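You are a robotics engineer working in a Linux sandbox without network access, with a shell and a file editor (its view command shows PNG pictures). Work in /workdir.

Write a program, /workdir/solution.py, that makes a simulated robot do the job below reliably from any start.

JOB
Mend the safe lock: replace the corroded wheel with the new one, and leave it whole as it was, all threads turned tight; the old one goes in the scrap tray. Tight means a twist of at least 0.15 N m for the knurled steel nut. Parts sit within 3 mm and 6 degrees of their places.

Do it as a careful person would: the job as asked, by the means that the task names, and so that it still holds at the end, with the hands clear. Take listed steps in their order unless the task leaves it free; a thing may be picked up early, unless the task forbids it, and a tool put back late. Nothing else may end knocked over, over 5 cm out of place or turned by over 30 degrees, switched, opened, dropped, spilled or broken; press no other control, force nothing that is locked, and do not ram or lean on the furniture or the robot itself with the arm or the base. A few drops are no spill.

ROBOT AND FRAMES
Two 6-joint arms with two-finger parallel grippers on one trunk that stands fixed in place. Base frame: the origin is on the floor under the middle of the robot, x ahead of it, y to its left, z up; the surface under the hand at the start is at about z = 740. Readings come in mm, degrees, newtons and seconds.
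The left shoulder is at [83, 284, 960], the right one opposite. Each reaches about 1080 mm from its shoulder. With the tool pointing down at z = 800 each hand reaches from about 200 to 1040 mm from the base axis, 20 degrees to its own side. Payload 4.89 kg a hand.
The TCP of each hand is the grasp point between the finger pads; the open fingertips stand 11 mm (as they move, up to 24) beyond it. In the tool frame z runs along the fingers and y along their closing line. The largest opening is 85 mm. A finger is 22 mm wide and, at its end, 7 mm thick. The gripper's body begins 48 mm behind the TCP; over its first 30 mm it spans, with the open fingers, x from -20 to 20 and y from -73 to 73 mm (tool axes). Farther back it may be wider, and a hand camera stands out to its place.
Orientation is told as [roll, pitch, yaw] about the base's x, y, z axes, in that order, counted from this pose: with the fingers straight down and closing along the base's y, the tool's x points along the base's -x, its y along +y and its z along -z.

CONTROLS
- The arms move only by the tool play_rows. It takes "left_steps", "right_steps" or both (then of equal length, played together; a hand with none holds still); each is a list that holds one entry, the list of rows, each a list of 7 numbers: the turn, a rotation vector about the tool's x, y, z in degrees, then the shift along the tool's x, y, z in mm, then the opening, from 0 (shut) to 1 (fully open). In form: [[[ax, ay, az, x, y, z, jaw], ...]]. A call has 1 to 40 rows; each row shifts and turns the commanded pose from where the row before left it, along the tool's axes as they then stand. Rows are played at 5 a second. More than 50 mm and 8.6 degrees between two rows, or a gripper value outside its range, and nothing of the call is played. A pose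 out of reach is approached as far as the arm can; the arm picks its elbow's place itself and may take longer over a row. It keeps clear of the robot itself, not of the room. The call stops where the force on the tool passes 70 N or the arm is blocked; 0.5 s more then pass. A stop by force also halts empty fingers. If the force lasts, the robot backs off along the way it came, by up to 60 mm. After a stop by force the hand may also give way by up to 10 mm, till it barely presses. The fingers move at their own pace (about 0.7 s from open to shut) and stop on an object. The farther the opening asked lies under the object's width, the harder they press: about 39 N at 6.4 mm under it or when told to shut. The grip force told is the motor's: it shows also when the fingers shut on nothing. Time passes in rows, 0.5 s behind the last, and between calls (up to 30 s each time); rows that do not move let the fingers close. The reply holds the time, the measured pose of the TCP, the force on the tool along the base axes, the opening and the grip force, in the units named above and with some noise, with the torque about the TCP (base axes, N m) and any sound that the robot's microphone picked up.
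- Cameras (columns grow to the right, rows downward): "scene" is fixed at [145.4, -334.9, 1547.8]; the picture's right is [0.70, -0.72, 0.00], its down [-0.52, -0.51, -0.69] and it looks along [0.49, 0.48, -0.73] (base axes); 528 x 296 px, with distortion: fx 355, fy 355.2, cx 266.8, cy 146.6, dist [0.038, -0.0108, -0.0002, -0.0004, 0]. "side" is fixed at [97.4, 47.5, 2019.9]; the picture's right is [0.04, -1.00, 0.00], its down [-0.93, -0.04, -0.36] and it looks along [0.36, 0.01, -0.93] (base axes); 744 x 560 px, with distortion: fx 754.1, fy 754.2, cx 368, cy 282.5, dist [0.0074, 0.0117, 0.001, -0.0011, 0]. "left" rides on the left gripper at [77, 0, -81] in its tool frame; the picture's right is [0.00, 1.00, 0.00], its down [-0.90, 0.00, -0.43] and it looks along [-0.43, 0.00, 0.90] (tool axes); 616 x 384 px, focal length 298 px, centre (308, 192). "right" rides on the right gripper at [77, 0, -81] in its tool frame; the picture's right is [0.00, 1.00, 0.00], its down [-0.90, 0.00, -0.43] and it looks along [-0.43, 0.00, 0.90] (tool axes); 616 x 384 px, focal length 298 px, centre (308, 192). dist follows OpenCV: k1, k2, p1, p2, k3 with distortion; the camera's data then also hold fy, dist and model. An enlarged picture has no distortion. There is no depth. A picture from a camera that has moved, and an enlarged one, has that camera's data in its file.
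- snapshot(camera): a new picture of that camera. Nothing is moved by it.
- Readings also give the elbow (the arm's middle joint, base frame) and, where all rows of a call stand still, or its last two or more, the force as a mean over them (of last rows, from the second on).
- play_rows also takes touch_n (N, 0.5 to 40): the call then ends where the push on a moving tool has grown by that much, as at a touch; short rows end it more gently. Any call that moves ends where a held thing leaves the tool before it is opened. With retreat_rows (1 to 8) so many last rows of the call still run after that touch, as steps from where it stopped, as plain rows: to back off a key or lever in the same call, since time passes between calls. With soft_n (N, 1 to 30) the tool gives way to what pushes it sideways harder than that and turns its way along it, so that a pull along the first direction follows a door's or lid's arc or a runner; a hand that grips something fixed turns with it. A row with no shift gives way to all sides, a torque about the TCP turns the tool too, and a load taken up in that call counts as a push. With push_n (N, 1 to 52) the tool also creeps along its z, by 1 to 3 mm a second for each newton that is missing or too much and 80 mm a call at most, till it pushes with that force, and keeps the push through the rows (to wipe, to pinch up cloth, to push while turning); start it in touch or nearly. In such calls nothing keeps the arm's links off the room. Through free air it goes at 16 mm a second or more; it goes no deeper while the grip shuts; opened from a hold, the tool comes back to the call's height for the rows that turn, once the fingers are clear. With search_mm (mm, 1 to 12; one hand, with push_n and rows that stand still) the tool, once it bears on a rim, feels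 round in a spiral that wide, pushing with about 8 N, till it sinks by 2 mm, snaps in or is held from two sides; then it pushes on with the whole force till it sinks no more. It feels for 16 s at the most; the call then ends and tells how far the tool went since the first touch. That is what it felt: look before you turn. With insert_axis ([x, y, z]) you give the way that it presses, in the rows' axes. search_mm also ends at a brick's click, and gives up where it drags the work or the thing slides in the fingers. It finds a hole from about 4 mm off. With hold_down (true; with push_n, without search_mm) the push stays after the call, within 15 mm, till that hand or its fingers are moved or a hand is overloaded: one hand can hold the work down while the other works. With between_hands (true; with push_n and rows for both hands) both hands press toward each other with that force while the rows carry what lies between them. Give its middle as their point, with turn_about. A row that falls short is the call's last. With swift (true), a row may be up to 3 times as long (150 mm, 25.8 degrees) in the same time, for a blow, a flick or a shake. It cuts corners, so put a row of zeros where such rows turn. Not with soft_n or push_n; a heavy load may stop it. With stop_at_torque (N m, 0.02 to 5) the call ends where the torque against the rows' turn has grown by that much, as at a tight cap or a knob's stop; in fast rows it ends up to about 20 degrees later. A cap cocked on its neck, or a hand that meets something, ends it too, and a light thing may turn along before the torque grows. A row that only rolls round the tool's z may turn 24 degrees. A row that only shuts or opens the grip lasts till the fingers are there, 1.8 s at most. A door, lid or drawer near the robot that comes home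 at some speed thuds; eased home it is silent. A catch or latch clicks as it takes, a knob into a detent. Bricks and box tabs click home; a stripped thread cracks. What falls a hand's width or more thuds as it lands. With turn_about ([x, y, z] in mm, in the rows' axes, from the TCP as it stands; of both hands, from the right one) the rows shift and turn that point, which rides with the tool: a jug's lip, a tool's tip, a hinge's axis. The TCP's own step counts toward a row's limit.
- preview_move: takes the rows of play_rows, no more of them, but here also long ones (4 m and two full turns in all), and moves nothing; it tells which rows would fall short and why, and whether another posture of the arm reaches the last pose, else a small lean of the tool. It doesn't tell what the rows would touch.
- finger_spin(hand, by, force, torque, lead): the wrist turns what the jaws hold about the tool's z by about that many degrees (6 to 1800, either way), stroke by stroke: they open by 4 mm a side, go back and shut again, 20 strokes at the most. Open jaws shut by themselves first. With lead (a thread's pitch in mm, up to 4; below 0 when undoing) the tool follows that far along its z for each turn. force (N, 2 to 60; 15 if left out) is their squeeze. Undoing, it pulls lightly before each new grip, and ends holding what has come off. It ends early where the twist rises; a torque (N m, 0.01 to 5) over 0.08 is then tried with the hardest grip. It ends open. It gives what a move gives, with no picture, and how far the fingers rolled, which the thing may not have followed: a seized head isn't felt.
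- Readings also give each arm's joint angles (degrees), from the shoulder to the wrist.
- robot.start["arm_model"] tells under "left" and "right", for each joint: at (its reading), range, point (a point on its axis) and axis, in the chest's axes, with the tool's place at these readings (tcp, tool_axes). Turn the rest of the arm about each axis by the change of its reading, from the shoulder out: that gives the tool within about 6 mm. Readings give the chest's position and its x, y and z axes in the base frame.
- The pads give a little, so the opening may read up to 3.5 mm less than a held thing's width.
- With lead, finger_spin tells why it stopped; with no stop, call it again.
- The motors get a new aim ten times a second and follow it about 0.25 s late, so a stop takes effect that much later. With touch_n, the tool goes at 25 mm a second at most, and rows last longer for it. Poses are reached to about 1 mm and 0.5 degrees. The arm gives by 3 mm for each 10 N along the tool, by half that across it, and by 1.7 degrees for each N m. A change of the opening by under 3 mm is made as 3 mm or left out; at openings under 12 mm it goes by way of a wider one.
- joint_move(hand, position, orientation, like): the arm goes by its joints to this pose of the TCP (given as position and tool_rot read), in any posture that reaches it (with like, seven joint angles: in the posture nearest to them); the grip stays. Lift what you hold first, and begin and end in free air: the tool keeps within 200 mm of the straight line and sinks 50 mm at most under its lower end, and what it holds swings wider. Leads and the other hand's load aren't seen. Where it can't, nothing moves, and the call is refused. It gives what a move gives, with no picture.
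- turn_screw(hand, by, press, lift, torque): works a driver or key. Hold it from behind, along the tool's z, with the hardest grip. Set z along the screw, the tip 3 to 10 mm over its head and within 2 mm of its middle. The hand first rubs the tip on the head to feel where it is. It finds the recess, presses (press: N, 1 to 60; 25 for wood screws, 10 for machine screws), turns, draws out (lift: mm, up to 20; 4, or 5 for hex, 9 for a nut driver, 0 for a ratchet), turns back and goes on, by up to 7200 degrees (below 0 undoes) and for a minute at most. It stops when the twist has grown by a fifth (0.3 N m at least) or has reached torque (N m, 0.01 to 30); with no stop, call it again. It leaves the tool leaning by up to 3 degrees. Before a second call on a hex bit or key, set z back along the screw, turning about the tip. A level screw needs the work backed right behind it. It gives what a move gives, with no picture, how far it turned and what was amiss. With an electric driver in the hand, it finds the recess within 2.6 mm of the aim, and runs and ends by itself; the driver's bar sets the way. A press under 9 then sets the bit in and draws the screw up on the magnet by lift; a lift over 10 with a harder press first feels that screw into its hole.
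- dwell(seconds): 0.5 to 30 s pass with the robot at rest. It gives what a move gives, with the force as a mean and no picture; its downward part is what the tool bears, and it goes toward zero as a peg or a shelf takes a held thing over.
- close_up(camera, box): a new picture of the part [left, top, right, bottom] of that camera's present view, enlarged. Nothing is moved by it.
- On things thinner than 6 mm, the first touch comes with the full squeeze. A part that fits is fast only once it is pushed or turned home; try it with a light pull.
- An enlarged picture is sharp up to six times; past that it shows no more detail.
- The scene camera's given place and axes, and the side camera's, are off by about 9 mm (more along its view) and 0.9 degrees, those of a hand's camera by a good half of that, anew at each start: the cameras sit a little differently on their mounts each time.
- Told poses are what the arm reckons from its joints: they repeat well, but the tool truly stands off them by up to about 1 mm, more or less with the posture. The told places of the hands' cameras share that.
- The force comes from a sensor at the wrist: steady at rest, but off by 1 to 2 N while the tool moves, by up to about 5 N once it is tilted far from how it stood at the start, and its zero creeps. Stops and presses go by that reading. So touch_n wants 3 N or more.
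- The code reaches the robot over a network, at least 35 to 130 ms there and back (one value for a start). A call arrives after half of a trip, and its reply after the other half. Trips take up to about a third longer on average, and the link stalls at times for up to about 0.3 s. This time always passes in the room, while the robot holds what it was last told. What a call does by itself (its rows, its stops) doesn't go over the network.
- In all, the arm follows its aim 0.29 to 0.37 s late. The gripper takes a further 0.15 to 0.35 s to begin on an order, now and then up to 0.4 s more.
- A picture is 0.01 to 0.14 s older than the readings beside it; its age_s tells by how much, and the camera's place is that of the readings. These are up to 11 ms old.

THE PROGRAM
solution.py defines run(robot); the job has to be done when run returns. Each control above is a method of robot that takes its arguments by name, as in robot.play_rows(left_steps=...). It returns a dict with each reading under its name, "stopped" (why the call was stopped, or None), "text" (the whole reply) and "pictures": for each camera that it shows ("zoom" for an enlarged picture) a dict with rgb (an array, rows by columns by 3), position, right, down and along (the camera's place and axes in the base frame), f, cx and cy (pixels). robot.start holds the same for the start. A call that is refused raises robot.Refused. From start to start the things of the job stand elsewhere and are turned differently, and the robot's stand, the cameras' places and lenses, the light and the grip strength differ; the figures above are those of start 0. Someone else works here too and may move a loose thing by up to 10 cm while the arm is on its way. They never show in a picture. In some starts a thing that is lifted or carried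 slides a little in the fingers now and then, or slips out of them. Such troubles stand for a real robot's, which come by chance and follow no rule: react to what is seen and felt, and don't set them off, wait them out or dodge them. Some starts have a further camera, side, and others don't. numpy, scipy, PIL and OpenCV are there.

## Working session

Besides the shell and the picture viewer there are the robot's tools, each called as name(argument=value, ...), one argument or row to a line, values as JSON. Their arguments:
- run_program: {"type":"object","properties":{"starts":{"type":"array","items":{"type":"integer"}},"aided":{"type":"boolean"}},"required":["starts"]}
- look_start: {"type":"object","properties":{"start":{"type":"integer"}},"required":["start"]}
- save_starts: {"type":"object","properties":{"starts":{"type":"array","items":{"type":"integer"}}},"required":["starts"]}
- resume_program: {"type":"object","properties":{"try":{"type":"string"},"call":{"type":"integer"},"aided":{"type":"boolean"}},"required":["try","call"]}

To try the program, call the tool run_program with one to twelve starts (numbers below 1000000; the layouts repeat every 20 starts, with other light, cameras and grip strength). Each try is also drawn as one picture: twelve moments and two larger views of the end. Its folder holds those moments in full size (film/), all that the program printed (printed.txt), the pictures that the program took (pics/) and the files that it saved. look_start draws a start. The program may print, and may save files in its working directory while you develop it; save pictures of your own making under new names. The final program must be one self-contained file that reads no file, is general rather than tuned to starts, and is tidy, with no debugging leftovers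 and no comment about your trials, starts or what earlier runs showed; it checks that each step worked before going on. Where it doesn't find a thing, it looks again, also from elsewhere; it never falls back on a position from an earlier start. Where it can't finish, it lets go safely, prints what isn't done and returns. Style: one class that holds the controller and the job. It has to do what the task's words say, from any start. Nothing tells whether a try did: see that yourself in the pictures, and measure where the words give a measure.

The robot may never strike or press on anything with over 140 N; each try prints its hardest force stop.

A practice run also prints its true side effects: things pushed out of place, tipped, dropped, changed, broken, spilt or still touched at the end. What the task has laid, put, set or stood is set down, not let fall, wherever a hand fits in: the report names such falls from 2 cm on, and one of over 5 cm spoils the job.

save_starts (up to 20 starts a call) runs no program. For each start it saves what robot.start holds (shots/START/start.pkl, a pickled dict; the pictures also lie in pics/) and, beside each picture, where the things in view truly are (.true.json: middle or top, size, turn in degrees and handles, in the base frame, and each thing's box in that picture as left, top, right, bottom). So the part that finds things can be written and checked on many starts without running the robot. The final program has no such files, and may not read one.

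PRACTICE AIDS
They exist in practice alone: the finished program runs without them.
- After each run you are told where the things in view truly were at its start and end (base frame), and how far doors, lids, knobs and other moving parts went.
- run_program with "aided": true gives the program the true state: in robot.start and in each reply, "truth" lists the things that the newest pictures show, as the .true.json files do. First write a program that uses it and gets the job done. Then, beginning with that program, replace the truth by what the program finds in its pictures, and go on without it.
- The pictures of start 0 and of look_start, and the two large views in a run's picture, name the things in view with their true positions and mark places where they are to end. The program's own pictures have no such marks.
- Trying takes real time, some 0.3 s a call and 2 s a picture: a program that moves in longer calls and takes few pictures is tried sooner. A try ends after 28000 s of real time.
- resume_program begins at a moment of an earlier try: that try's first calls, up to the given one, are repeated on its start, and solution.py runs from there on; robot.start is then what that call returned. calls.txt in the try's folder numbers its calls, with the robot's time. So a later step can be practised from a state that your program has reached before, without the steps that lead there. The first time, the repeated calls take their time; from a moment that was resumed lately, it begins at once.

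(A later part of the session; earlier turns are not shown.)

View /workdir/pics/sc.png

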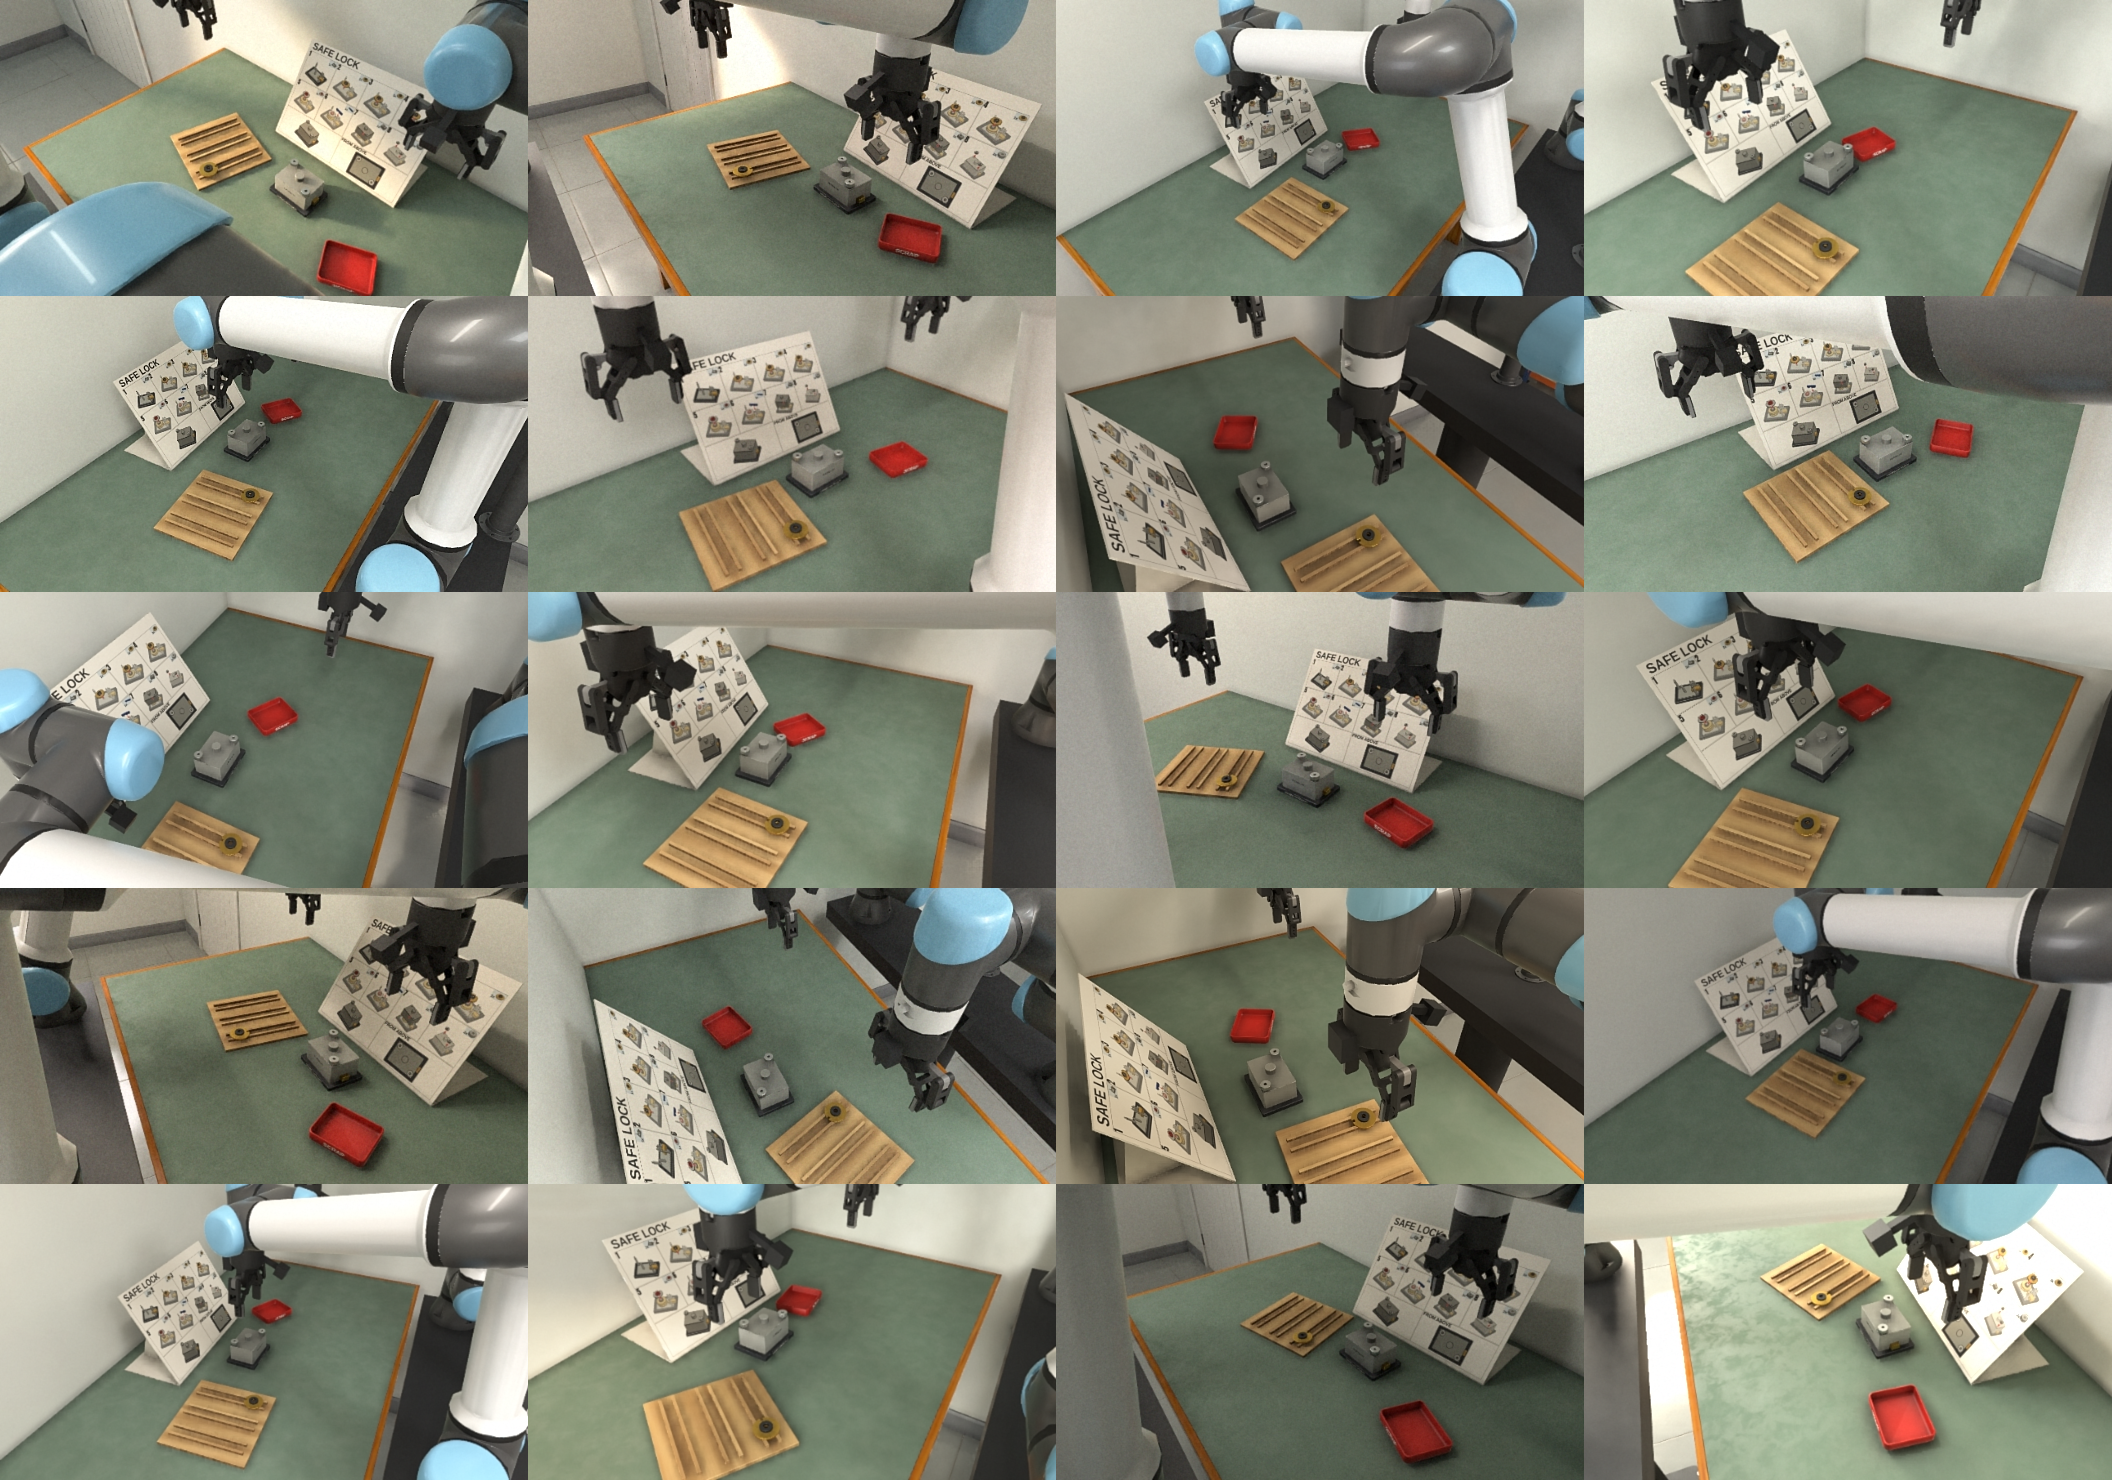

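```bash
cd /workdir; cat > solution.py <<'E'
def run(robot):
    r=robot.close_up(camera='side',box=[270,20,540,200])
    print(r['text']); print({k:(v.shape if k=='rgb' else v) for k,v in r['pictures']['zoom'].items()})
    for b in ([275,40,405,100],[400,45,530,105],[275,90,405,145],[395,95,525,150],[280,138,410,195],[390,138,520,198],[340,205,440,290],[230,285,290,335]):
        r=robot.close_up(camera='side',box=b)
        print({k:(v.shape if k=='rgb' else v) for k,v in r['pictures']['zoom'].items()})
    print(r.get('truth'))
    print([a for a in dir(robot) if not a.startswith('_')])
E
```

```text
(no output)
```

run_program(
  starts=[0],
  aided=true,
)

```text
start 0: the program ran to its end; ended at 1 s after 9 calls; force stops 0; side effects: none; picture: runs/002_start0/film.png
truly, at the start (base frame, mm): wheel middle [512.0, 248.0, 761.0], turned -107.0 degrees; safe lock cover middle [635.0, 20.0, 784.0], turned -90.0 degrees; knurled steel nut middle [662.0, 62.0, 809.0], turned -90.0 degrees; knurled steel nut middle [608.0, -22.0, 809.0], turned -90.0 degrees; scrap top [546.0, -200.0, 744.0], turned -65.0 degrees; scrap tray middle [546.0, -200.0, 752.0], turned -65.0 degrees; safe lock parts board middle [596.0, 301.0, 748.0], turned -107.0 degrees; safe lock plate middle [635.0, 20.0, 775.0], turned -90.0 degrees; safe lock leaflet middle [865.0, 20.0, 873.0], turned -90.0 degrees
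truly, at the end (base frame, mm): wheel middle [512.0, 248.0, 761.0], turned -107.0 degrees; safe lock cover middle [635.0, 20.0, 784.0], turned -90.0 degrees; knurled steel nut middle [662.0, 62.0, 809.0], turned -90.0 degrees; knurled steel nut middle [608.0, -22.0, 809.0], turned -90.0 degrees; scrap top [546.0, -200.0, 744.0], turned -65.0 degrees; scrap tray middle [546.0, -200.0, 752.0], turned -65.0 degrees; safe lock parts board middle [596.0, 301.0, 748.0], turned -107.0 degrees; safe lock plate middle [635.0, 20.0, 775.0], turned -90.0 degrees; safe lock leaflet middle [865.0, 20.0, 873.0], turned -90.0 degrees
0.0409, -0.9992,  0.    ]), 'down': array([-0.9332, -0.0382, -0.3574]), 'along': array([ 0.3571,  0.0146, -0.9339]), 'f': 4313.4, 'cx': -154.6, 'cy': 1197.5, 'age_s': 0.034, 'rgb': (564, 744, 3)}
{'position': array([  97.4,   47.5, 2019.9]), 'right': array([ 0.0409, -0.9992,  0.    ]), 'down': array([-0.9332, -0.0382, -0.3574]), 'along': array([ 0.3571,  0.0146, -0.9339]), 'f': 4316.0, 'cx': 503.5, 'cy': 946.0, 'age_s': 0.047, 'rgb': (564, 744, 3)}
{'position': array([  97.4,   47.5, 2019.9]), 'right': array([ 0.0409, -0.9992,  0.    ]), 'down': array([-0.9332, -0.0382, -0.3574]), 'along': array([ 0.3571,  0.0146, -0.9339]), 'f': 4313.4, 'cx': -125.8, 'cy': 937.3, 'age_s': 0.027, 'rgb': (564, 744, 3)}
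{'position': array([  97.4,   47.5, 2019.9]), 'right': array([ 0.0409, -0.9992,  0.    ]), 'down': array([-0.9332, -0.0382, -0.3574]), 'along': array([ 0.3571,  0.0146, -0.9339]), 'f': 5008.2, 'cx': 225.7, 'cy': 514.8, 'age_s': 0.027, 'rgb': (564, 744, 3)}
{'position': array([  97.4,   47.5, 2019.9]), 'right': array([ 0.0409, -0.9992,  0.    ]), 'down': array([-0.9332, -0.0382, -0.3574]), 'along': array([ 0.3571,  0.0146, -0.9339]), 'f': 8506.6, 'cx': 1589.0, 'cy': -27.5, 'age_s': 0.041, 'rgb': (564, 744, 3)}
[{'name': 'wheel', 'centre': [512.0, 248.0, 761.0], 'size': [52.0, 52.0, 9.0], 'yaw': -107.0, 'tilt': 0, 'foot_top_z': [757.0, 766.0]}, {'name': 'safe lock cover', 'centre': [635.0, 20.0, 784.0], 'size': [106.0, 76.0, 64.0], 'yaw': -90.0, 'tilt': 0, 'foot_top_z': [752.0, 816.0]}, {'name': 'knurled steel nut', 'centre': [662.0, 62.0, 809.0], 'size': [22.0, 22.0, 13.0], 'yaw': -90.0, 'tilt': 0, 'foot_top_z': [802.0, 815.0]}, {'name': 'knurled steel nut', 'centre': [608.0, -22.0, 809.0], 'size': [22.0, 22.0, 13.0], 'yaw': -90.0, 'tilt': 0, 'foot_top_z': [802.0, 815.0]}, {'name': 'scrap', 'top': [546.0, -200.0, 744.0], 'size': [114.0, 94.0], 'yaw': -65.0}, {'name': 'scrap tray', 'centre': [546.0, -200.0, 752.0], 'size': [120.0, 100.0, 24.0], 'yaw': -65.0, 'tilt': 0, 'foot_top_z': [740.0, 764.0]}, {'name': 'safe lock parts board', 'centre': [596.0, 301.0, 748.0], 'size': [240.0, 230.0, 17.0], 'yaw': -107.0, 'tilt': 0, 'foot_top_z': [740.0, 757.0]}, {'name': 'safe lock plate', 'centre': [635.0, 20.0, 775.0], 'size': [130.0, 96.0, 71.0], 'yaw': -90.0, 'tilt': 0, 'foot_top_z': [740.0, 811.0]}, {'name': 'safe lock leaflet', 'centre': [865.0, 20.0, 873.0], 'size': [420.0, 193.0, 265.0], 'yaw': -90.0, 'tilt': 0, 'foot_top_z': [740.0, 1005.0]}]
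['Refused', 'start']
```

```bash
cd /workdir; ls -R runs/002_start0; cat runs/002_start0/calls.txt; head -c 1500 runs/002_start0/printed.txt
```

```text
runs/002_start0:
calls.txt
film
film.png
pics
printed.txt
solution.py

runs/002_start0/film:
00_0s.png
01_0s.png
02_0s.png
03_0s.png
04_0s.png
05_0s.png
06_1s.png
07_1s.png
08_1s.png
09_1s.png
10_1s.png
11_1s.png

runs/002_start0/pics:
000_left.json
000_left.png
000_right.json
000_right.png
000_scene.json
000_scene.png
000_side.json
000_side.png
001_zoom.json
001_zoom.png
002_zoom.json
002_zoom.png
003_zoom.json
003_zoom.png
004_zoom.json
004_zoom.png
005_zoom.json
005_zoom.png
006_zoom.json
006_zoom.png
007_zoom.json
007_zoom.png
008_zoom.json
008_zoom.png
009_zoom.json
009_zoom.png
1 0.1 s close_up
2 0.2 s close_up
3 0.2 s close_up
4 0.3 s close_up
5 0.4 s close_up
6 0.5 s close_up
7 0.6 s close_up
8 0.7 s close_up
9 0.8 s close_up
2.76 times; it has an f, cx and cy of its own
{'position': array([  97.4,   47.5, 2019.9]), 'right': array([ 0.0409, -0.9992,  0.    ]), 'down': array([-0.9332, -0.0382, -0.3574]), 'along': array([ 0.3571,  0.0146, -0.9339]), 'f': 2077.7, 'cx': 269.8, 'cy': 757.3, 'age_s': 0.027, 'rgb': (564, 744, 3)}
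{'position': array([  97.4,   47.5, 2019.9]), 'right': array([ 0.0409, -0.9992,  0.    ]), 'down': array([-0.9332, -0.0382, -0.3574]), 'along': array([ 0.3571,  0.0146, -0.9339]), 'f': 4316.0, 'cx': 531.8, 'cy': 1498.2, 'age_s': 0.051, 'rgb': (564, 744, 3)}
{'position': array([  97.4,   47.5, 2019.9]), 'right': array([ 0.0409, -0.9992,  0.    ]), 'down': array([-0.9332, -0.0382, -0.3574]), 'along': array([ 0.3571,  0.0146, -0.9339]), 'f': 4313.4, 'cx': -183.3, 'cy': 1469.1, 'age_s': 0.031, 'rgb': (564, 744, 3)}
{'position': array([  97.4,   47.5, 2019.9]), 'right': array([ 0.0409, -0.9992,  0.    ]), 'down': array([-0.9332, -0.0382, -0.3574]), 'along': array([ 0.3571,  0.0146, -0.9339]), 'f': 4316.0, 'cx': 531.8, 'cy': 1226.4, 'age_s': 0.044, 'rgb': (564, 744, 3)}
{'position': array([  97.4,   47.5, 2019.9]), 'right': array([ 0.0409, -0.9992,  0.    ]), 'down': array([-0.9332, -0.0382, -0.3574]), 'along': array([ 0.3571,  0.0146, -0.9339]), 'f': 4313.4, 'cx': -154.6, 'cy': 1197.5, 'age_s': 0.034, 'rgb': (564, 744, 3)}
{'position': array([  97.4,   47.5, 2019.9]), 'right': array([ 0.0409, -0.9992,  0.    ]), 'down': array([-0.9332, -0.0382, -0.3574]), 'along': array([ 0.3571,  0.
```

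View /workdir/runs/002_start0/pics/001_zoom.png

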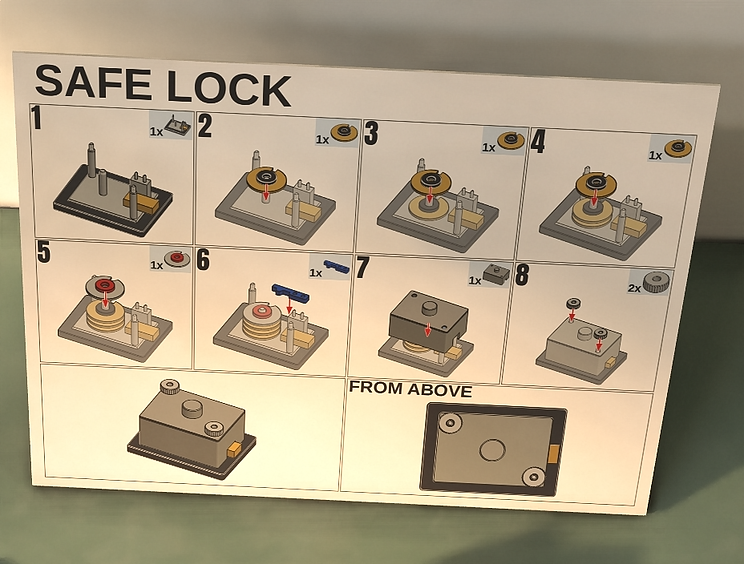

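```bash
cd /workdir; cat > mont.py <<'E'
import sys,cv2,numpy as np
def mont(files,cols,out,w=None):
    ims=[cv2.imread(f) if isinstance(f,str) else f for f in files]
    if w: ims=[cv2.resize(i,(w,int(i.shape[0]*w/i.shape[1])),interpolation=cv2.INTER_AREA if w<i.shape[1] else cv2.INTER_CUBIC) for i in ims]
    H=max(i.shape[0] for i in ims);W=max(i.shape[1] for i in ims)
    rows=(len(ims)+cols-1)//cols
    M=np.zeros((rows*H,cols*W,3),np.uint8)
    for k,i in enumerate(ims):
        i=i.copy()
        if isinstance(files[k],str):
            p=files[k].split('/'); cv2.putText(i,(p[-3] if len(p)>2 else '')+' '+p[-1][:-4],(3,12),0,0.4,(255,0,255),1)
        M[k//cols*H:k//cols*H+i.shape[0],k%cols*W:k%cols*W+i.shape[1]]=i
    cv2.imwrite(out,M)
if __name__=='__main__':
    mont(sys.argv[4:],int(sys.argv[2]),sys.argv[1],int(sys.argv[3]))
E
python3 mont.py pics/m.png 2 0 runs/002_start0/pics/00[2-9]_zoom.png
```

```text
(no output)
```

View /workdir/pics/m.png

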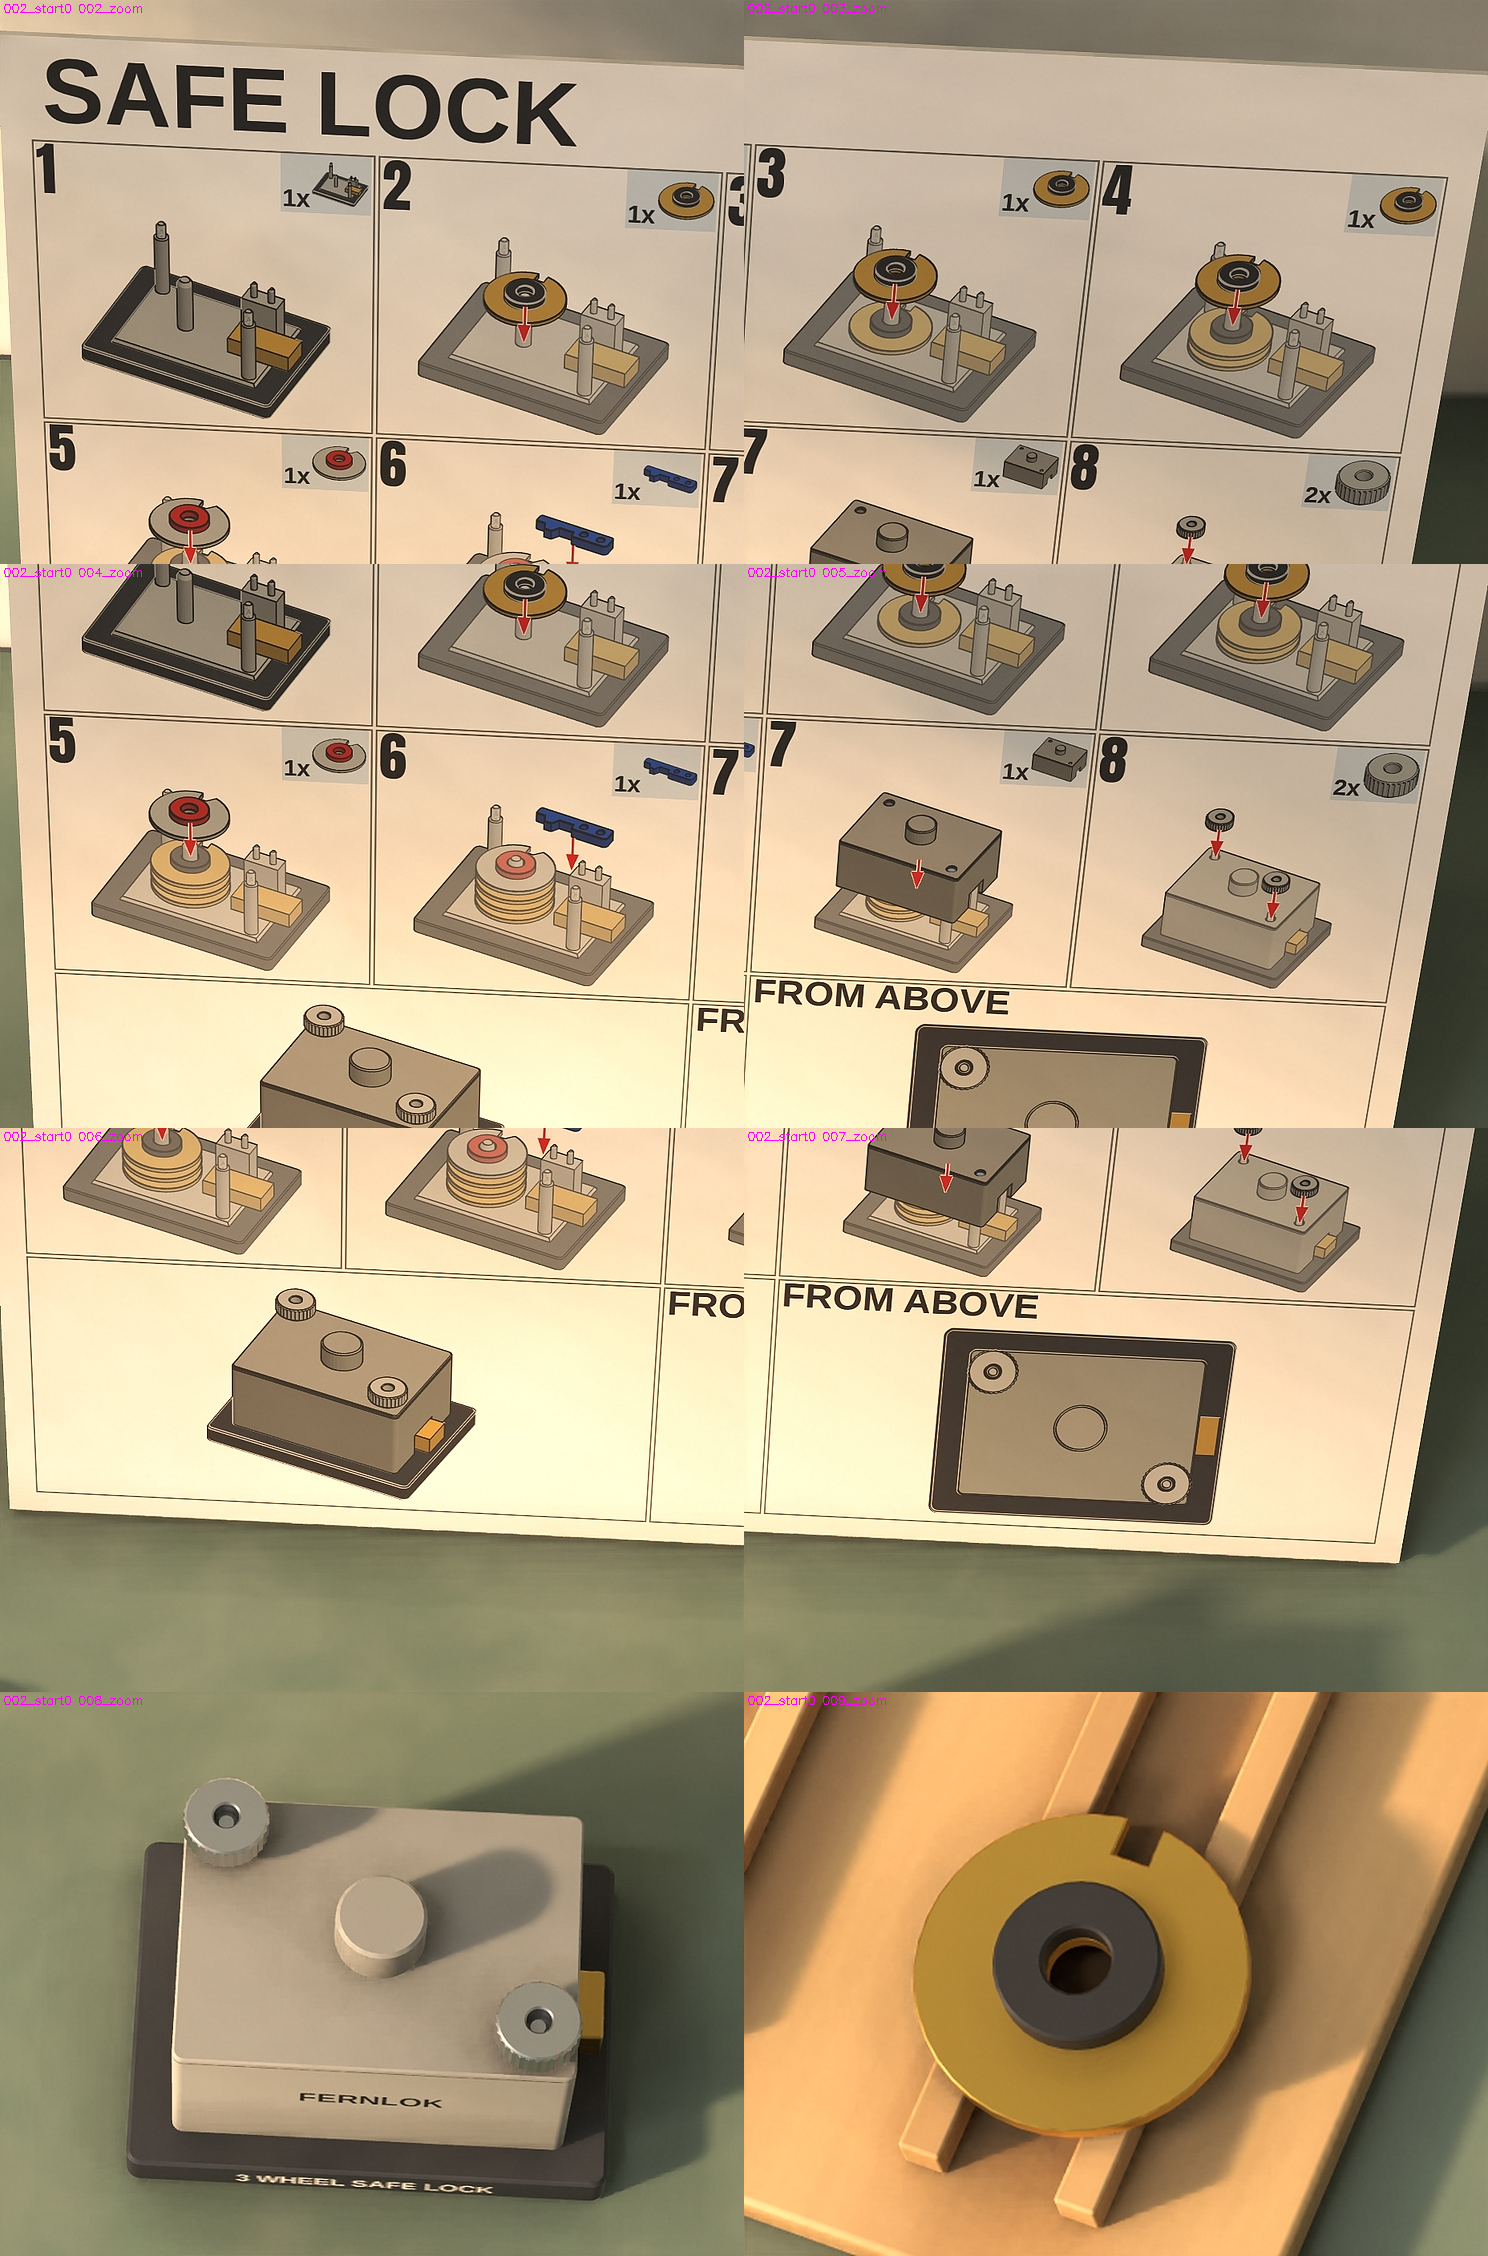

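```bash
cd /workdir; cat > lib0.py <<'E'
import numpy as np, cv2
from scipy.spatial.transform import Rotation as Rot
R0=np.diag([-1.,1,-1])
def rot(yaw,pitch=0,roll=0): return Rot.from_euler('xyz',[roll,pitch,yaw],degrees=True).as_matrix()@R0
class C:
    def __init__(s,robot):
        s.r=robot; s.last=dict(robot.start); s.jaw={h:min(1,s.last[h+'_gripper_width']/85) for h in('left','right')}
    def do(s,name,**k):
        r=getattr(s.r,name)(**k); s.last.update(r); return r
    def pose(s,h):
        a=s.last[h+'_tool_rot']; return np.array(s.last[h+'_position'],float),rot(a[2],a[1],a[0])
    def show(s,h,tag=''):
        l=s.last; print(tag,'t',l['time_s'],l[h+'_position'],l[h+'_tool_rot'],'F',l[h+'_contact_force'],'T',l[h+'_ft_torque'],'w',l[h+'_gripper_width'],l[h+'_grip_force'],l['stopped'])
    def move(s,h,p=None,R=None,w=None,step=40,tail=0,**k):
        p0,Ra=s.pose(h)
        p=p0 if p is None else np.array(p,float); R=Ra if R is None else R
        if w is not None: s.jaw[h]=w/85
        rv=Rot.from_matrix(Ra.T@R).as_rotvec(degrees=True)
        n=int(max(1,np.ceil(np.linalg.norm(p-p0)/step),np.ceil(np.linalg.norm(rv)/8)))
        rows=[];Rc=Ra;dR=Rot.from_rotvec(rv/n,degrees=True).as_matrix()
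        for i in range(n):
            rows.append([*map(float,rv/n),*map(float,Rc.T@(p-p0)/n),s.jaw[h]]); Rc=Rc@dR
        rows+=[[0,0,0,0,0,0,s.jaw[h]]]*tail
        for i in range(0,len(rows),40):
            r=s.do('play_rows',**{h+'_steps':[rows[i:i+40]]},**k)
            if r['stopped']: break
        return r
    def grip(s,h,w):
        s.jaw[h]=w/85
        return s.do('play_rows',**{h+'_steps':[[[0,0,0,0,0,0,s.jaw[h]]]*2]})
    def truth(s,cam='side'):
        r=s.do('snapshot',camera=cam)
        for t in r.get('truth',[]):
            if t['name'] not in('scrap','safe lock leaflet','scrap tray','safe lock parts board'): print('   ',t)
        return r.get('truth')
E
cat lib0.py - > solution.py <<'E'
def run(robot):
    c=C(robot); h='left'
    r=c.move(h,[480,20,900],rot(0)); c.show(h); print(r['text']); print(r.keys(), r['pictures'].keys())
    for w in (85,70,56,40,24,10,0):
        c.move(h,[480,20,772],rot(0),w=w,tail=3); c.show(h)
        r=c.move(h,[480,20,745],step=1,touch_n=4); c.show(h,f'touch {w}')
    print(r['text'])
    c.move(h,[480,20,870],rot(0),w=34);c.show(h)
    c.move(h,[608,-22,870],rot(0));c.show(h)
    c.move(h,[608,-22,828],rot(0),step=10);c.show(h)
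    r=c.do('finger_spin',hand=h,by=-360,force=30,lead=-1.0); print(r['text'])
    c.truth()
E
```

```text
(no output)
```

run_program(
  starts=[0],
  aided=true,
)

```text
start 0: the program ran to its end; ended at 81 s after 20 calls; force stops 0; side effects: none; picture: runs/003_start0/film.png
truly, at the start (base frame, mm): wheel middle [512.0, 248.0, 761.0], turned -107.0 degrees; safe lock cover middle [635.0, 20.0, 784.0], turned -90.0 degrees; knurled steel nut middle [662.0, 62.0, 809.0], turned -90.0 degrees; knurled steel nut middle [608.0, -22.0, 809.0], turned -90.0 degrees; scrap top [546.0, -200.0, 744.0], turned -65.0 degrees; scrap tray middle [546.0, -200.0, 752.0], turned -65.0 degrees; safe lock parts board middle [596.0, 301.0, 748.0], turned -107.0 degrees; safe lock plate middle [635.0, 20.0, 775.0], turned -90.0 degrees; safe lock leaflet middle [865.0, 20.0, 873.0], turned -90.0 degrees
truly, at the end (base frame, mm): wheel middle [512.0, 248.0, 761.0], turned -107.0 degrees; safe lock cover middle [635.0, 20.0, 784.0], turned -90.0 degrees; knurled steel nut middle [662.0, 62.0, 809.0], turned -90.0 degrees; knurled steel nut middle [608.0, -22.0, 810.0], turned -90.0 degrees; scrap top [546.0, -200.0, 744.0], turned -65.0 degrees; safe lock plate middle [635.0, 20.0, 775.0], turned -90.0 degrees; scrap tray middle [546.0, -200.0, 752.0], turned -65.0 degrees; safe lock leaflet middle [865.0, 20.0, 873.0], turned -90.0 degrees; safe lock parts board middle [596.0, 301.0, 748.0], turned -107.0 degrees
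, 90.0, 30.2]
left_elbow: [253.0, 298.8, 1318.9]
right_position: [646.9, -245.5, 1079.8]
right_tool_rot: [0.0, 0.1, 0.0]
right_contact_force: [0.6, 0.2, -0.1]
right_ft_torque: [-0.03, 0.09, 0.0]
right_gripper_width: 85.3
right_grip_force: 0.0
right_joint angles: [3.9, 14.8, 0.0, 82.3, 97.0, 90.0, 3.9]
right_elbow: [168.0, -405.8, 1371.0]
left joints allow a turn about the tool's z of: [200.0, -140.0]
chest position: [0.1, -0.2, 960.2]
chest axes: [[1.0, 0.0, 0.0], [0.0, 1.0, 0.0], [0.0, 0.0, 1.0]]
stopped in row 11 (left hand): the force on the tool changed by as much as was asked; the commanded pose now lies on the row's line, as far along as the tool got
 t 39.6 [479.4, 20.8, 869.8] [-0.1, 0.0, 0.0] F [0.5, 0.1, 0.3] T [-0.01, 0.1, 0.0] w 33.8 0.0 None
 t 41.1 [609.3, -22.6, 870.0] [0.0, 0.2, 0.0] F [-0.2, -0.1, 0.0] T [-0.01, -0.01, -0.01] w 33.8 0.0 None
 t 42.9 [607.6, -21.1, 827.8] [0.0, 0.1, 0.0] F [0.5, -0.1, 0.8] T [0.01, 0.09, 0.03] w 33.8 0.0 None
time_s: 81.3
left_position: [608.2, -22.0, 829.4]
left_tool_rot: [0.0, -0.5, 0.4]
left_contact_force: [0.4, -0.2, 0.5]
left_mean force: [0.39, -0.33, 0.46]
left_ft_torque: [0.01, 0.08, 0.01]
left_gripper_width: 32.8
left_grip_force: 0.0
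left_joint angles: [28.0, 38.7, 0.0, 85.6, 124.7, 90.2, 28.4]
left_elbow: [292.1, 289.3, 1291.9]
right_position: [646.9, -245.5, 1079.8]
right_tool_rot: [0.0, 0.1, 0.0]
right_contact_force: [0.7, 0.3, 0.1]
right_mean force: [0.74, 0.23, 0.01]
right_ft_torque: [-0.03, 0.09, 0.0]
right_gripper_width: 85.3
right_grip_force: 0.0
right_joint angles: [3.9, 14.8, 0.0, 82.3, 97.0, 90.0, 3.9]
right_elbow: [168.0, -405.8, 1371.0]
chest position: [0.1, -0.2, 960.2]
chest axes: [[1.0, 0.0, 0.0], [0.0, 1.0, 0.0], [0.0, 0.0, 1.0]]
fingers rolled: -360.0
strokes: 4
    {'name': 'wheel', 'centre': [512.0, 248.0, 761.0], 'size': [52.0, 52.0, 9.0], 'yaw': -107.0, 'tilt': 0, 'foot_top_z': [757.0, 766.0]}
    {'name': 'safe lock cover', 'centre': [635.0, 20.0, 784.0], 'size': [106.0, 76.0, 64.0], 'yaw': -90.0, 'tilt': 0, 'foot_top_z': [752.0, 817.0]}
    {'name': 'knurled steel nut', 'centre': [662.0, 62.0, 809.0], 'size': [22.0, 22.0, 13.0], 'yaw': -90.0, 'tilt': 0, 'foot_top_z': [802.0, 815.0]}
    {'name': 'knurled steel nut', 'centre': [608.0, -22.0, 810.0], 'size': [22.0, 22.0, 13.0], 'yaw': -90.0, 'tilt': 0, 'foot_top_z': [803.0, 816.0]}
    {'name': 'safe lock plate', 'centre': [635.0, 20.0, 775.0], 'size': [130.0, 96.0, 71.0], 'yaw': -90.0, 'tilt': 0, 'foot_top_z': [740.0, 811.0]}
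```

```bash
cd /workdir; grep -E "^(touch| t |dict_keys)" runs/003_start0/printed.txt; ls runs/003_start0/pics | head -30
```

```text
 t 2.9 [480.3, 20.4, 899.5] [0.1, 0.0, 0.0] F [0.3, 0.2, 0.1] T [-0.03, 0.05, 0.01] w 85.3 0.2 None
dict_keys(['stopped', 'text', 'time_s', 'left_position', 'left_tool_rot', 'left_contact_force', 'left_ft_torque', 'left_gripper_width', 'left_grip_force', 'left_joint angles', 'left_elbow', 'right_position', 'right_tool_rot', 'right_contact_force', 'right_ft_torque', 'right_gripper_width', 'right_grip_force', 'right_joint angles', 'right_elbow', "left joints allow a turn about the tool's z of", 'chest position', 'chest axes', 'truth', 'pictures']) dict_keys([])
 t 5.1 [480.2, 19.4, 772.1] [-0.1, 0.0, 0.0] F [-0.3, 0.4, 0.5] T [-0.06, -0.02, 0.02] w 85.3 0.0 None
touch 85 t 10.3 [480.2, 19.3, 751.0] [0.0, 0.0, 0.0] F [-0.1, 0.2, 0.8] T [-0.03, -0.01, 0.0] w 85.3 0.2 stopped in row 24 (left hand): the force on the tool changed by as much as was asked; the commanded pose now lies on the row's line, as far along as the tool got
 t 11.9 [479.4, 20.0, 771.5] [0.0, 0.0, 0.0] F [0.3, -0.2, -0.5] T [0.02, 0.05, 0.0] w 70.6 0.1 None
touch 70 t 16.1 [479.7, 20.1, 756.2] [0.0, 0.0, 0.0] F [0.6, 0.3, 0.9] T [-0.08, 0.1, 0.02] w 70.6 0.2 stopped in row 18 (left hand): the force on the tool changed by as much as was asked; the commanded pose now lies on the row's line, as far along as the tool got
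 t 17.6 [479.6, 20.3, 772.1] [0.0, 0.0, 0.0] F [0.4, -0.6, 0.2] T [0.06, 0.05, -0.01] w 56.5 0.1 None
touch 56 t 21.2 [480.3, 19.5, 759.9] [0.0, 0.0, 0.0] F [0.4, -0.1, 0.8] T [-0.03, 0.09, 0.03] w 56.5 0.0 stopped in row 15 (left hand): the force on the tool changed by as much as was asked; the commanded pose now lies on the row's line, as far along as the tool got
 t 22.8 [480.1, 21.3, 771.9] [-0.1, 0.0, 0.0] F [0.2, -0.4, 0.2] T [0.04, 0.04, 0.01] w 40.3 0.1 None
touch 40 t 25.6 [479.6, 20.7, 762.7] [0.0, 0.0, 0.0] F [0.1, -0.4, 0.4] T [0.08, 0.02, 0.05] w 40.3 0.0 stopped in row 11 (left hand): the force on the tool changed by as much as was asked; the commanded pose now lies on the row's line, as far along as the tool got
 t 27.1 [480.4, 19.8, 772.1] [-0.1, 0.0, 0.0] F [0.1, -0.8, -0.1] T [0.11, 0.04, -0.01] w 24.5 0.1 None
touch 24 t 30.0 [480.3, 19.9, 764.2] [0.0, 0.0, 0.0] F [0.3, -0.2, 0.9] T [0.02, 0.06, 0.02] w 24.5 0.1 stopped in row 11 (left hand): the force on the tool changed by as much as was asked; the commanded pose now lies on the row's line, as far along as the tool got
 t 31.5 [480.3, 19.9, 772.4] [-0.1, 0.0, 0.0] F [0.3, 0.0, -0.2] T [-0.01, 0.07, 0.0] w 10.4 0.0 None
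touch 10 t 34.0 [480.0, 20.0, 764.3] [0.0, 0.0, 0.0] F [0.7, -0.6, 0.9] T [0.09, 0.12, 0.01] w 10.4 0.1 stopped in row 10 (left hand): the force on the tool changed by as much as was asked; the commanded pose now lies on the row's line, as far along as the tool got
 t 35.5 [479.9, 20.0, 772.0] [0.0, 0.0, 0.0] F [0.1, 0.0, -0.3] T [-0.01, 0.01, 0.0] w 0.0 31.7 None
touch 0 t 38.3 [480.0, 19.8, 764.1] [0.0, 0.0, 0.0] F [-0.2, -0.5, 0.5] T [0.07, -0.01, 0.03] w 0.0 31.3 stopped in row 11 (left hand): the force on the tool changed by as much as was asked; the commanded pose now lies on the row's line, as far along as the tool got
 t 39.6 [479.4, 20.8, 869.8] [-0.1, 0.0, 0.0] F [0.5, 0.1, 0.3] T [-0.01, 0.1, 0.0] w 33.8 0.0 None
 t 41.1 [609.3, -22.6, 870.0] [0.0, 0.2, 0.0] F [-0.2, -0.1, 0.0] T [-0.01, -0.01, -0.01] w 33.8 0.0 None
 t 42.9 [607.6, -21.1, 827.8] [0.0, 0.1, 0.0] F [0.5, -0.1, 0.8] T [0.01, 0.09, 0.03] w 33.8 0.0 None
000_left.json
000_left.png
000_right.json
000_right.png
000_scene.json
000_scene.png
000_side.json
000_side.png
028_side.json
028_side.png
```

```bash
cd /workdir; cat >> lib0.py <<'E'
    def go(s,h,p,R=None,**k):
        R=s.pose(h)[1] if R is None else R
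        r=s.move(h,p,R,**k)
        for i in range(3):
            if np.linalg.norm(s.pose(h)[0]-p)<0.3: break
            s.move(h,p,R)
        s.show(h,f'go{i}')
    def spin(s,h,**k):
        r=s.do('finger_spin',hand=h,**k); s.show(h,'spin'); print(r['text'].split('chest axes')[1].split('\n')[1:]); return r
E
cat lib0.py - > solution.py <<'E'
def run(robot):
    c=C(robot); h='left'
    for i in range(3):
        r=c.spin(h,by=-1080,force=30,lead=-1.0)
        c.truth()
        if r[h+'_grip_force']>5: break
    c.do('snapshot',camera='left')
E
```

```text
(no output)
```

resume_program(
  try="003_start0",
  call=20,
  aided=true,
)

```text
start 0: the program ran to its end; ended at 248 s after 7 calls; force stops 0; side effects: sl nut1 is still touched; picture: runs/004_start0/film.png
truly, at the start (base frame, mm): wheel middle [512.0, 248.0, 761.0], turned -107.0 degrees; safe lock cover middle [635.0, 20.0, 784.0], turned -90.0 degrees; knurled steel nut middle [662.0, 62.0, 809.0], turned -90.0 degrees; knurled steel nut middle [608.0, -22.0, 809.0], turned -90.0 degrees; scrap top [546.0, -200.0, 744.0], turned -65.0 degrees; scrap tray middle [546.0, -200.0, 752.0], turned -65.0 degrees; safe lock parts board middle [596.0, 301.0, 748.0], turned -107.0 degrees; safe lock plate middle [635.0, 20.0, 775.0], turned -90.0 degrees; safe lock leaflet middle [865.0, 20.0, 873.0], turned -90.0 degrees
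truly, at the end (base frame, mm): wheel middle [512.0, 248.0, 761.0], turned -107.0 degrees; safe lock cover middle [635.0, 20.0, 784.0], turned -90.0 degrees; knurled steel nut middle [662.0, 62.0, 809.0], turned -90.0 degrees; knurled steel nut middle [608.0, -22.0, 820.0], turned 28.0 degrees; scrap top [546.0, -200.0, 744.0], turned -65.0 degrees; safe lock plate middle [635.0, 20.0, 775.0], turned -90.0 degrees; scrap tray middle [546.0, -200.0, 752.0], turned -65.0 degrees; safe lock leaflet middle [865.0, 20.0, 873.0], turned -90.0 degrees; safe lock parts board middle [596.0, 301.0, 748.0], turned -107.0 degrees
tilt': 0, 'foot_top_z': [757.0, 766.0]}
    {'name': 'safe lock cover', 'centre': [635.0, 20.0, 784.0], 'size': [106.0, 76.0, 64.0], 'yaw': -90.0, 'tilt': 0, 'foot_top_z': [752.0, 817.0]}
    {'name': 'knurled steel nut', 'centre': [662.0, 62.0, 809.0], 'size': [22.0, 22.0, 13.0], 'yaw': -90.0, 'tilt': 0, 'foot_top_z': [802.0, 815.0]}
    {'name': 'knurled steel nut', 'centre': [608.0, -22.0, 812.0], 'size': [22.0, 22.0, 13.0], 'yaw': 29.0, 'tilt': 0, 'foot_top_z': [806.0, 819.0]}
    {'name': 'safe lock plate', 'centre': [635.0, 20.0, 775.0], 'size': [130.0, 96.0, 71.0], 'yaw': -90.0, 'tilt': 0, 'foot_top_z': [740.0, 811.0]}
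spin t 215.2 [608.8, -22.0, 834.6] [0.5, -0.1, 119.9] F [0.5, 0.4, -0.2] T [-0.04, 0.11, 0.02] w 32.8 0.1 None
['fingers rolled: -720.0', 'strokes: 5']
    {'name': 'wheel', 'centre': [512.0, 248.0, 761.0], 'size': [52.0, 52.0, 9.0], 'yaw': -107.0, 'tilt': 0, 'foot_top_z': [757.0, 766.0]}
    {'name': 'safe lock cover', 'centre': [635.0, 20.0, 784.0], 'size': [106.0, 76.0, 64.0], 'yaw': -90.0, 'tilt': 0, 'foot_top_z': [752.0, 817.0]}
    {'name': 'knurled steel nut', 'centre': [662.0, 62.0, 809.0], 'size': [22.0, 22.0, 13.0], 'yaw': -90.0, 'tilt': 0, 'foot_top_z': [802.0, 815.0]}
    {'name': 'knurled steel nut', 'centre': [608.0, -22.0, 814.0], 'size': [22.0, 22.0, 13.0], 'yaw': 28.0, 'tilt': 0, 'foot_top_z': [808.0, 821.0]}
    {'name': 'safe lock plate', 'centre': [635.0, 20.0, 775.0], 'size': [130.0, 96.0, 71.0], 'yaw': -90.0, 'tilt': 0, 'foot_top_z': [740.0, 811.0]}
spin t 247.6 [608.3, -22.0, 840.7] [0.5, -0.1, 119.9] F [0.1, 0.0, -0.6] T [-0.02, 0.05, 0.01] w 22.0 38.7 it has come off its thread and is still held
['fingers rolled: -360.0', 'strokes: 3', 'stopped: it has come off its thread and is still held']
    {'name': 'wheel', 'centre': [512.0, 248.0, 761.0], 'size': [52.0, 52.0, 9.0], 'yaw': -107.0, 'tilt': 0, 'foot_top_z': [757.0, 766.0]}
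    {'name': 'safe lock cover', 'centre': [635.0, 20.0, 784.0], 'size': [106.0, 76.0, 64.0], 'yaw': -90.0, 'tilt': 0, 'foot_top_z': [752.0, 817.0]}
    {'name': 'knurled steel nut', 'centre': [662.0, 62.0, 809.0], 'size': [22.0, 22.0, 13.0], 'yaw': -90.0, 'tilt': 0, 'foot_top_z': [802.0, 815.0]}
    {'name': 'knurled steel nut', 'centre': [608.0, -22.0, 820.0], 'size': [22.0, 22.0, 13.0], 'yaw': 28.0, 'tilt': 1, 'foot_top_z': [813.0, 827.0]}
    {'name': 'safe lock plate', 'centre': [635.0, 20.0, 775.0], 'size': [130.0, 96.0, 71.0], 'yaw': -90.0, 'tilt': 0, 'foot_top_z': [740.0, 811.0]}
```

```bash
cd /workdir; ls runs; cat runs/004*/calls.txt | tail -8
```

```text
002_start0
003_start0
004_start0
20 81.4 s snapshot
21 151.4 s finger_spin
22 151.5 s snapshot
23 215.2 s finger_spin
24 215.3 s snapshot
25 247.6 s finger_spin
26 247.7 s snapshot
27 247.8 s snapshot
```

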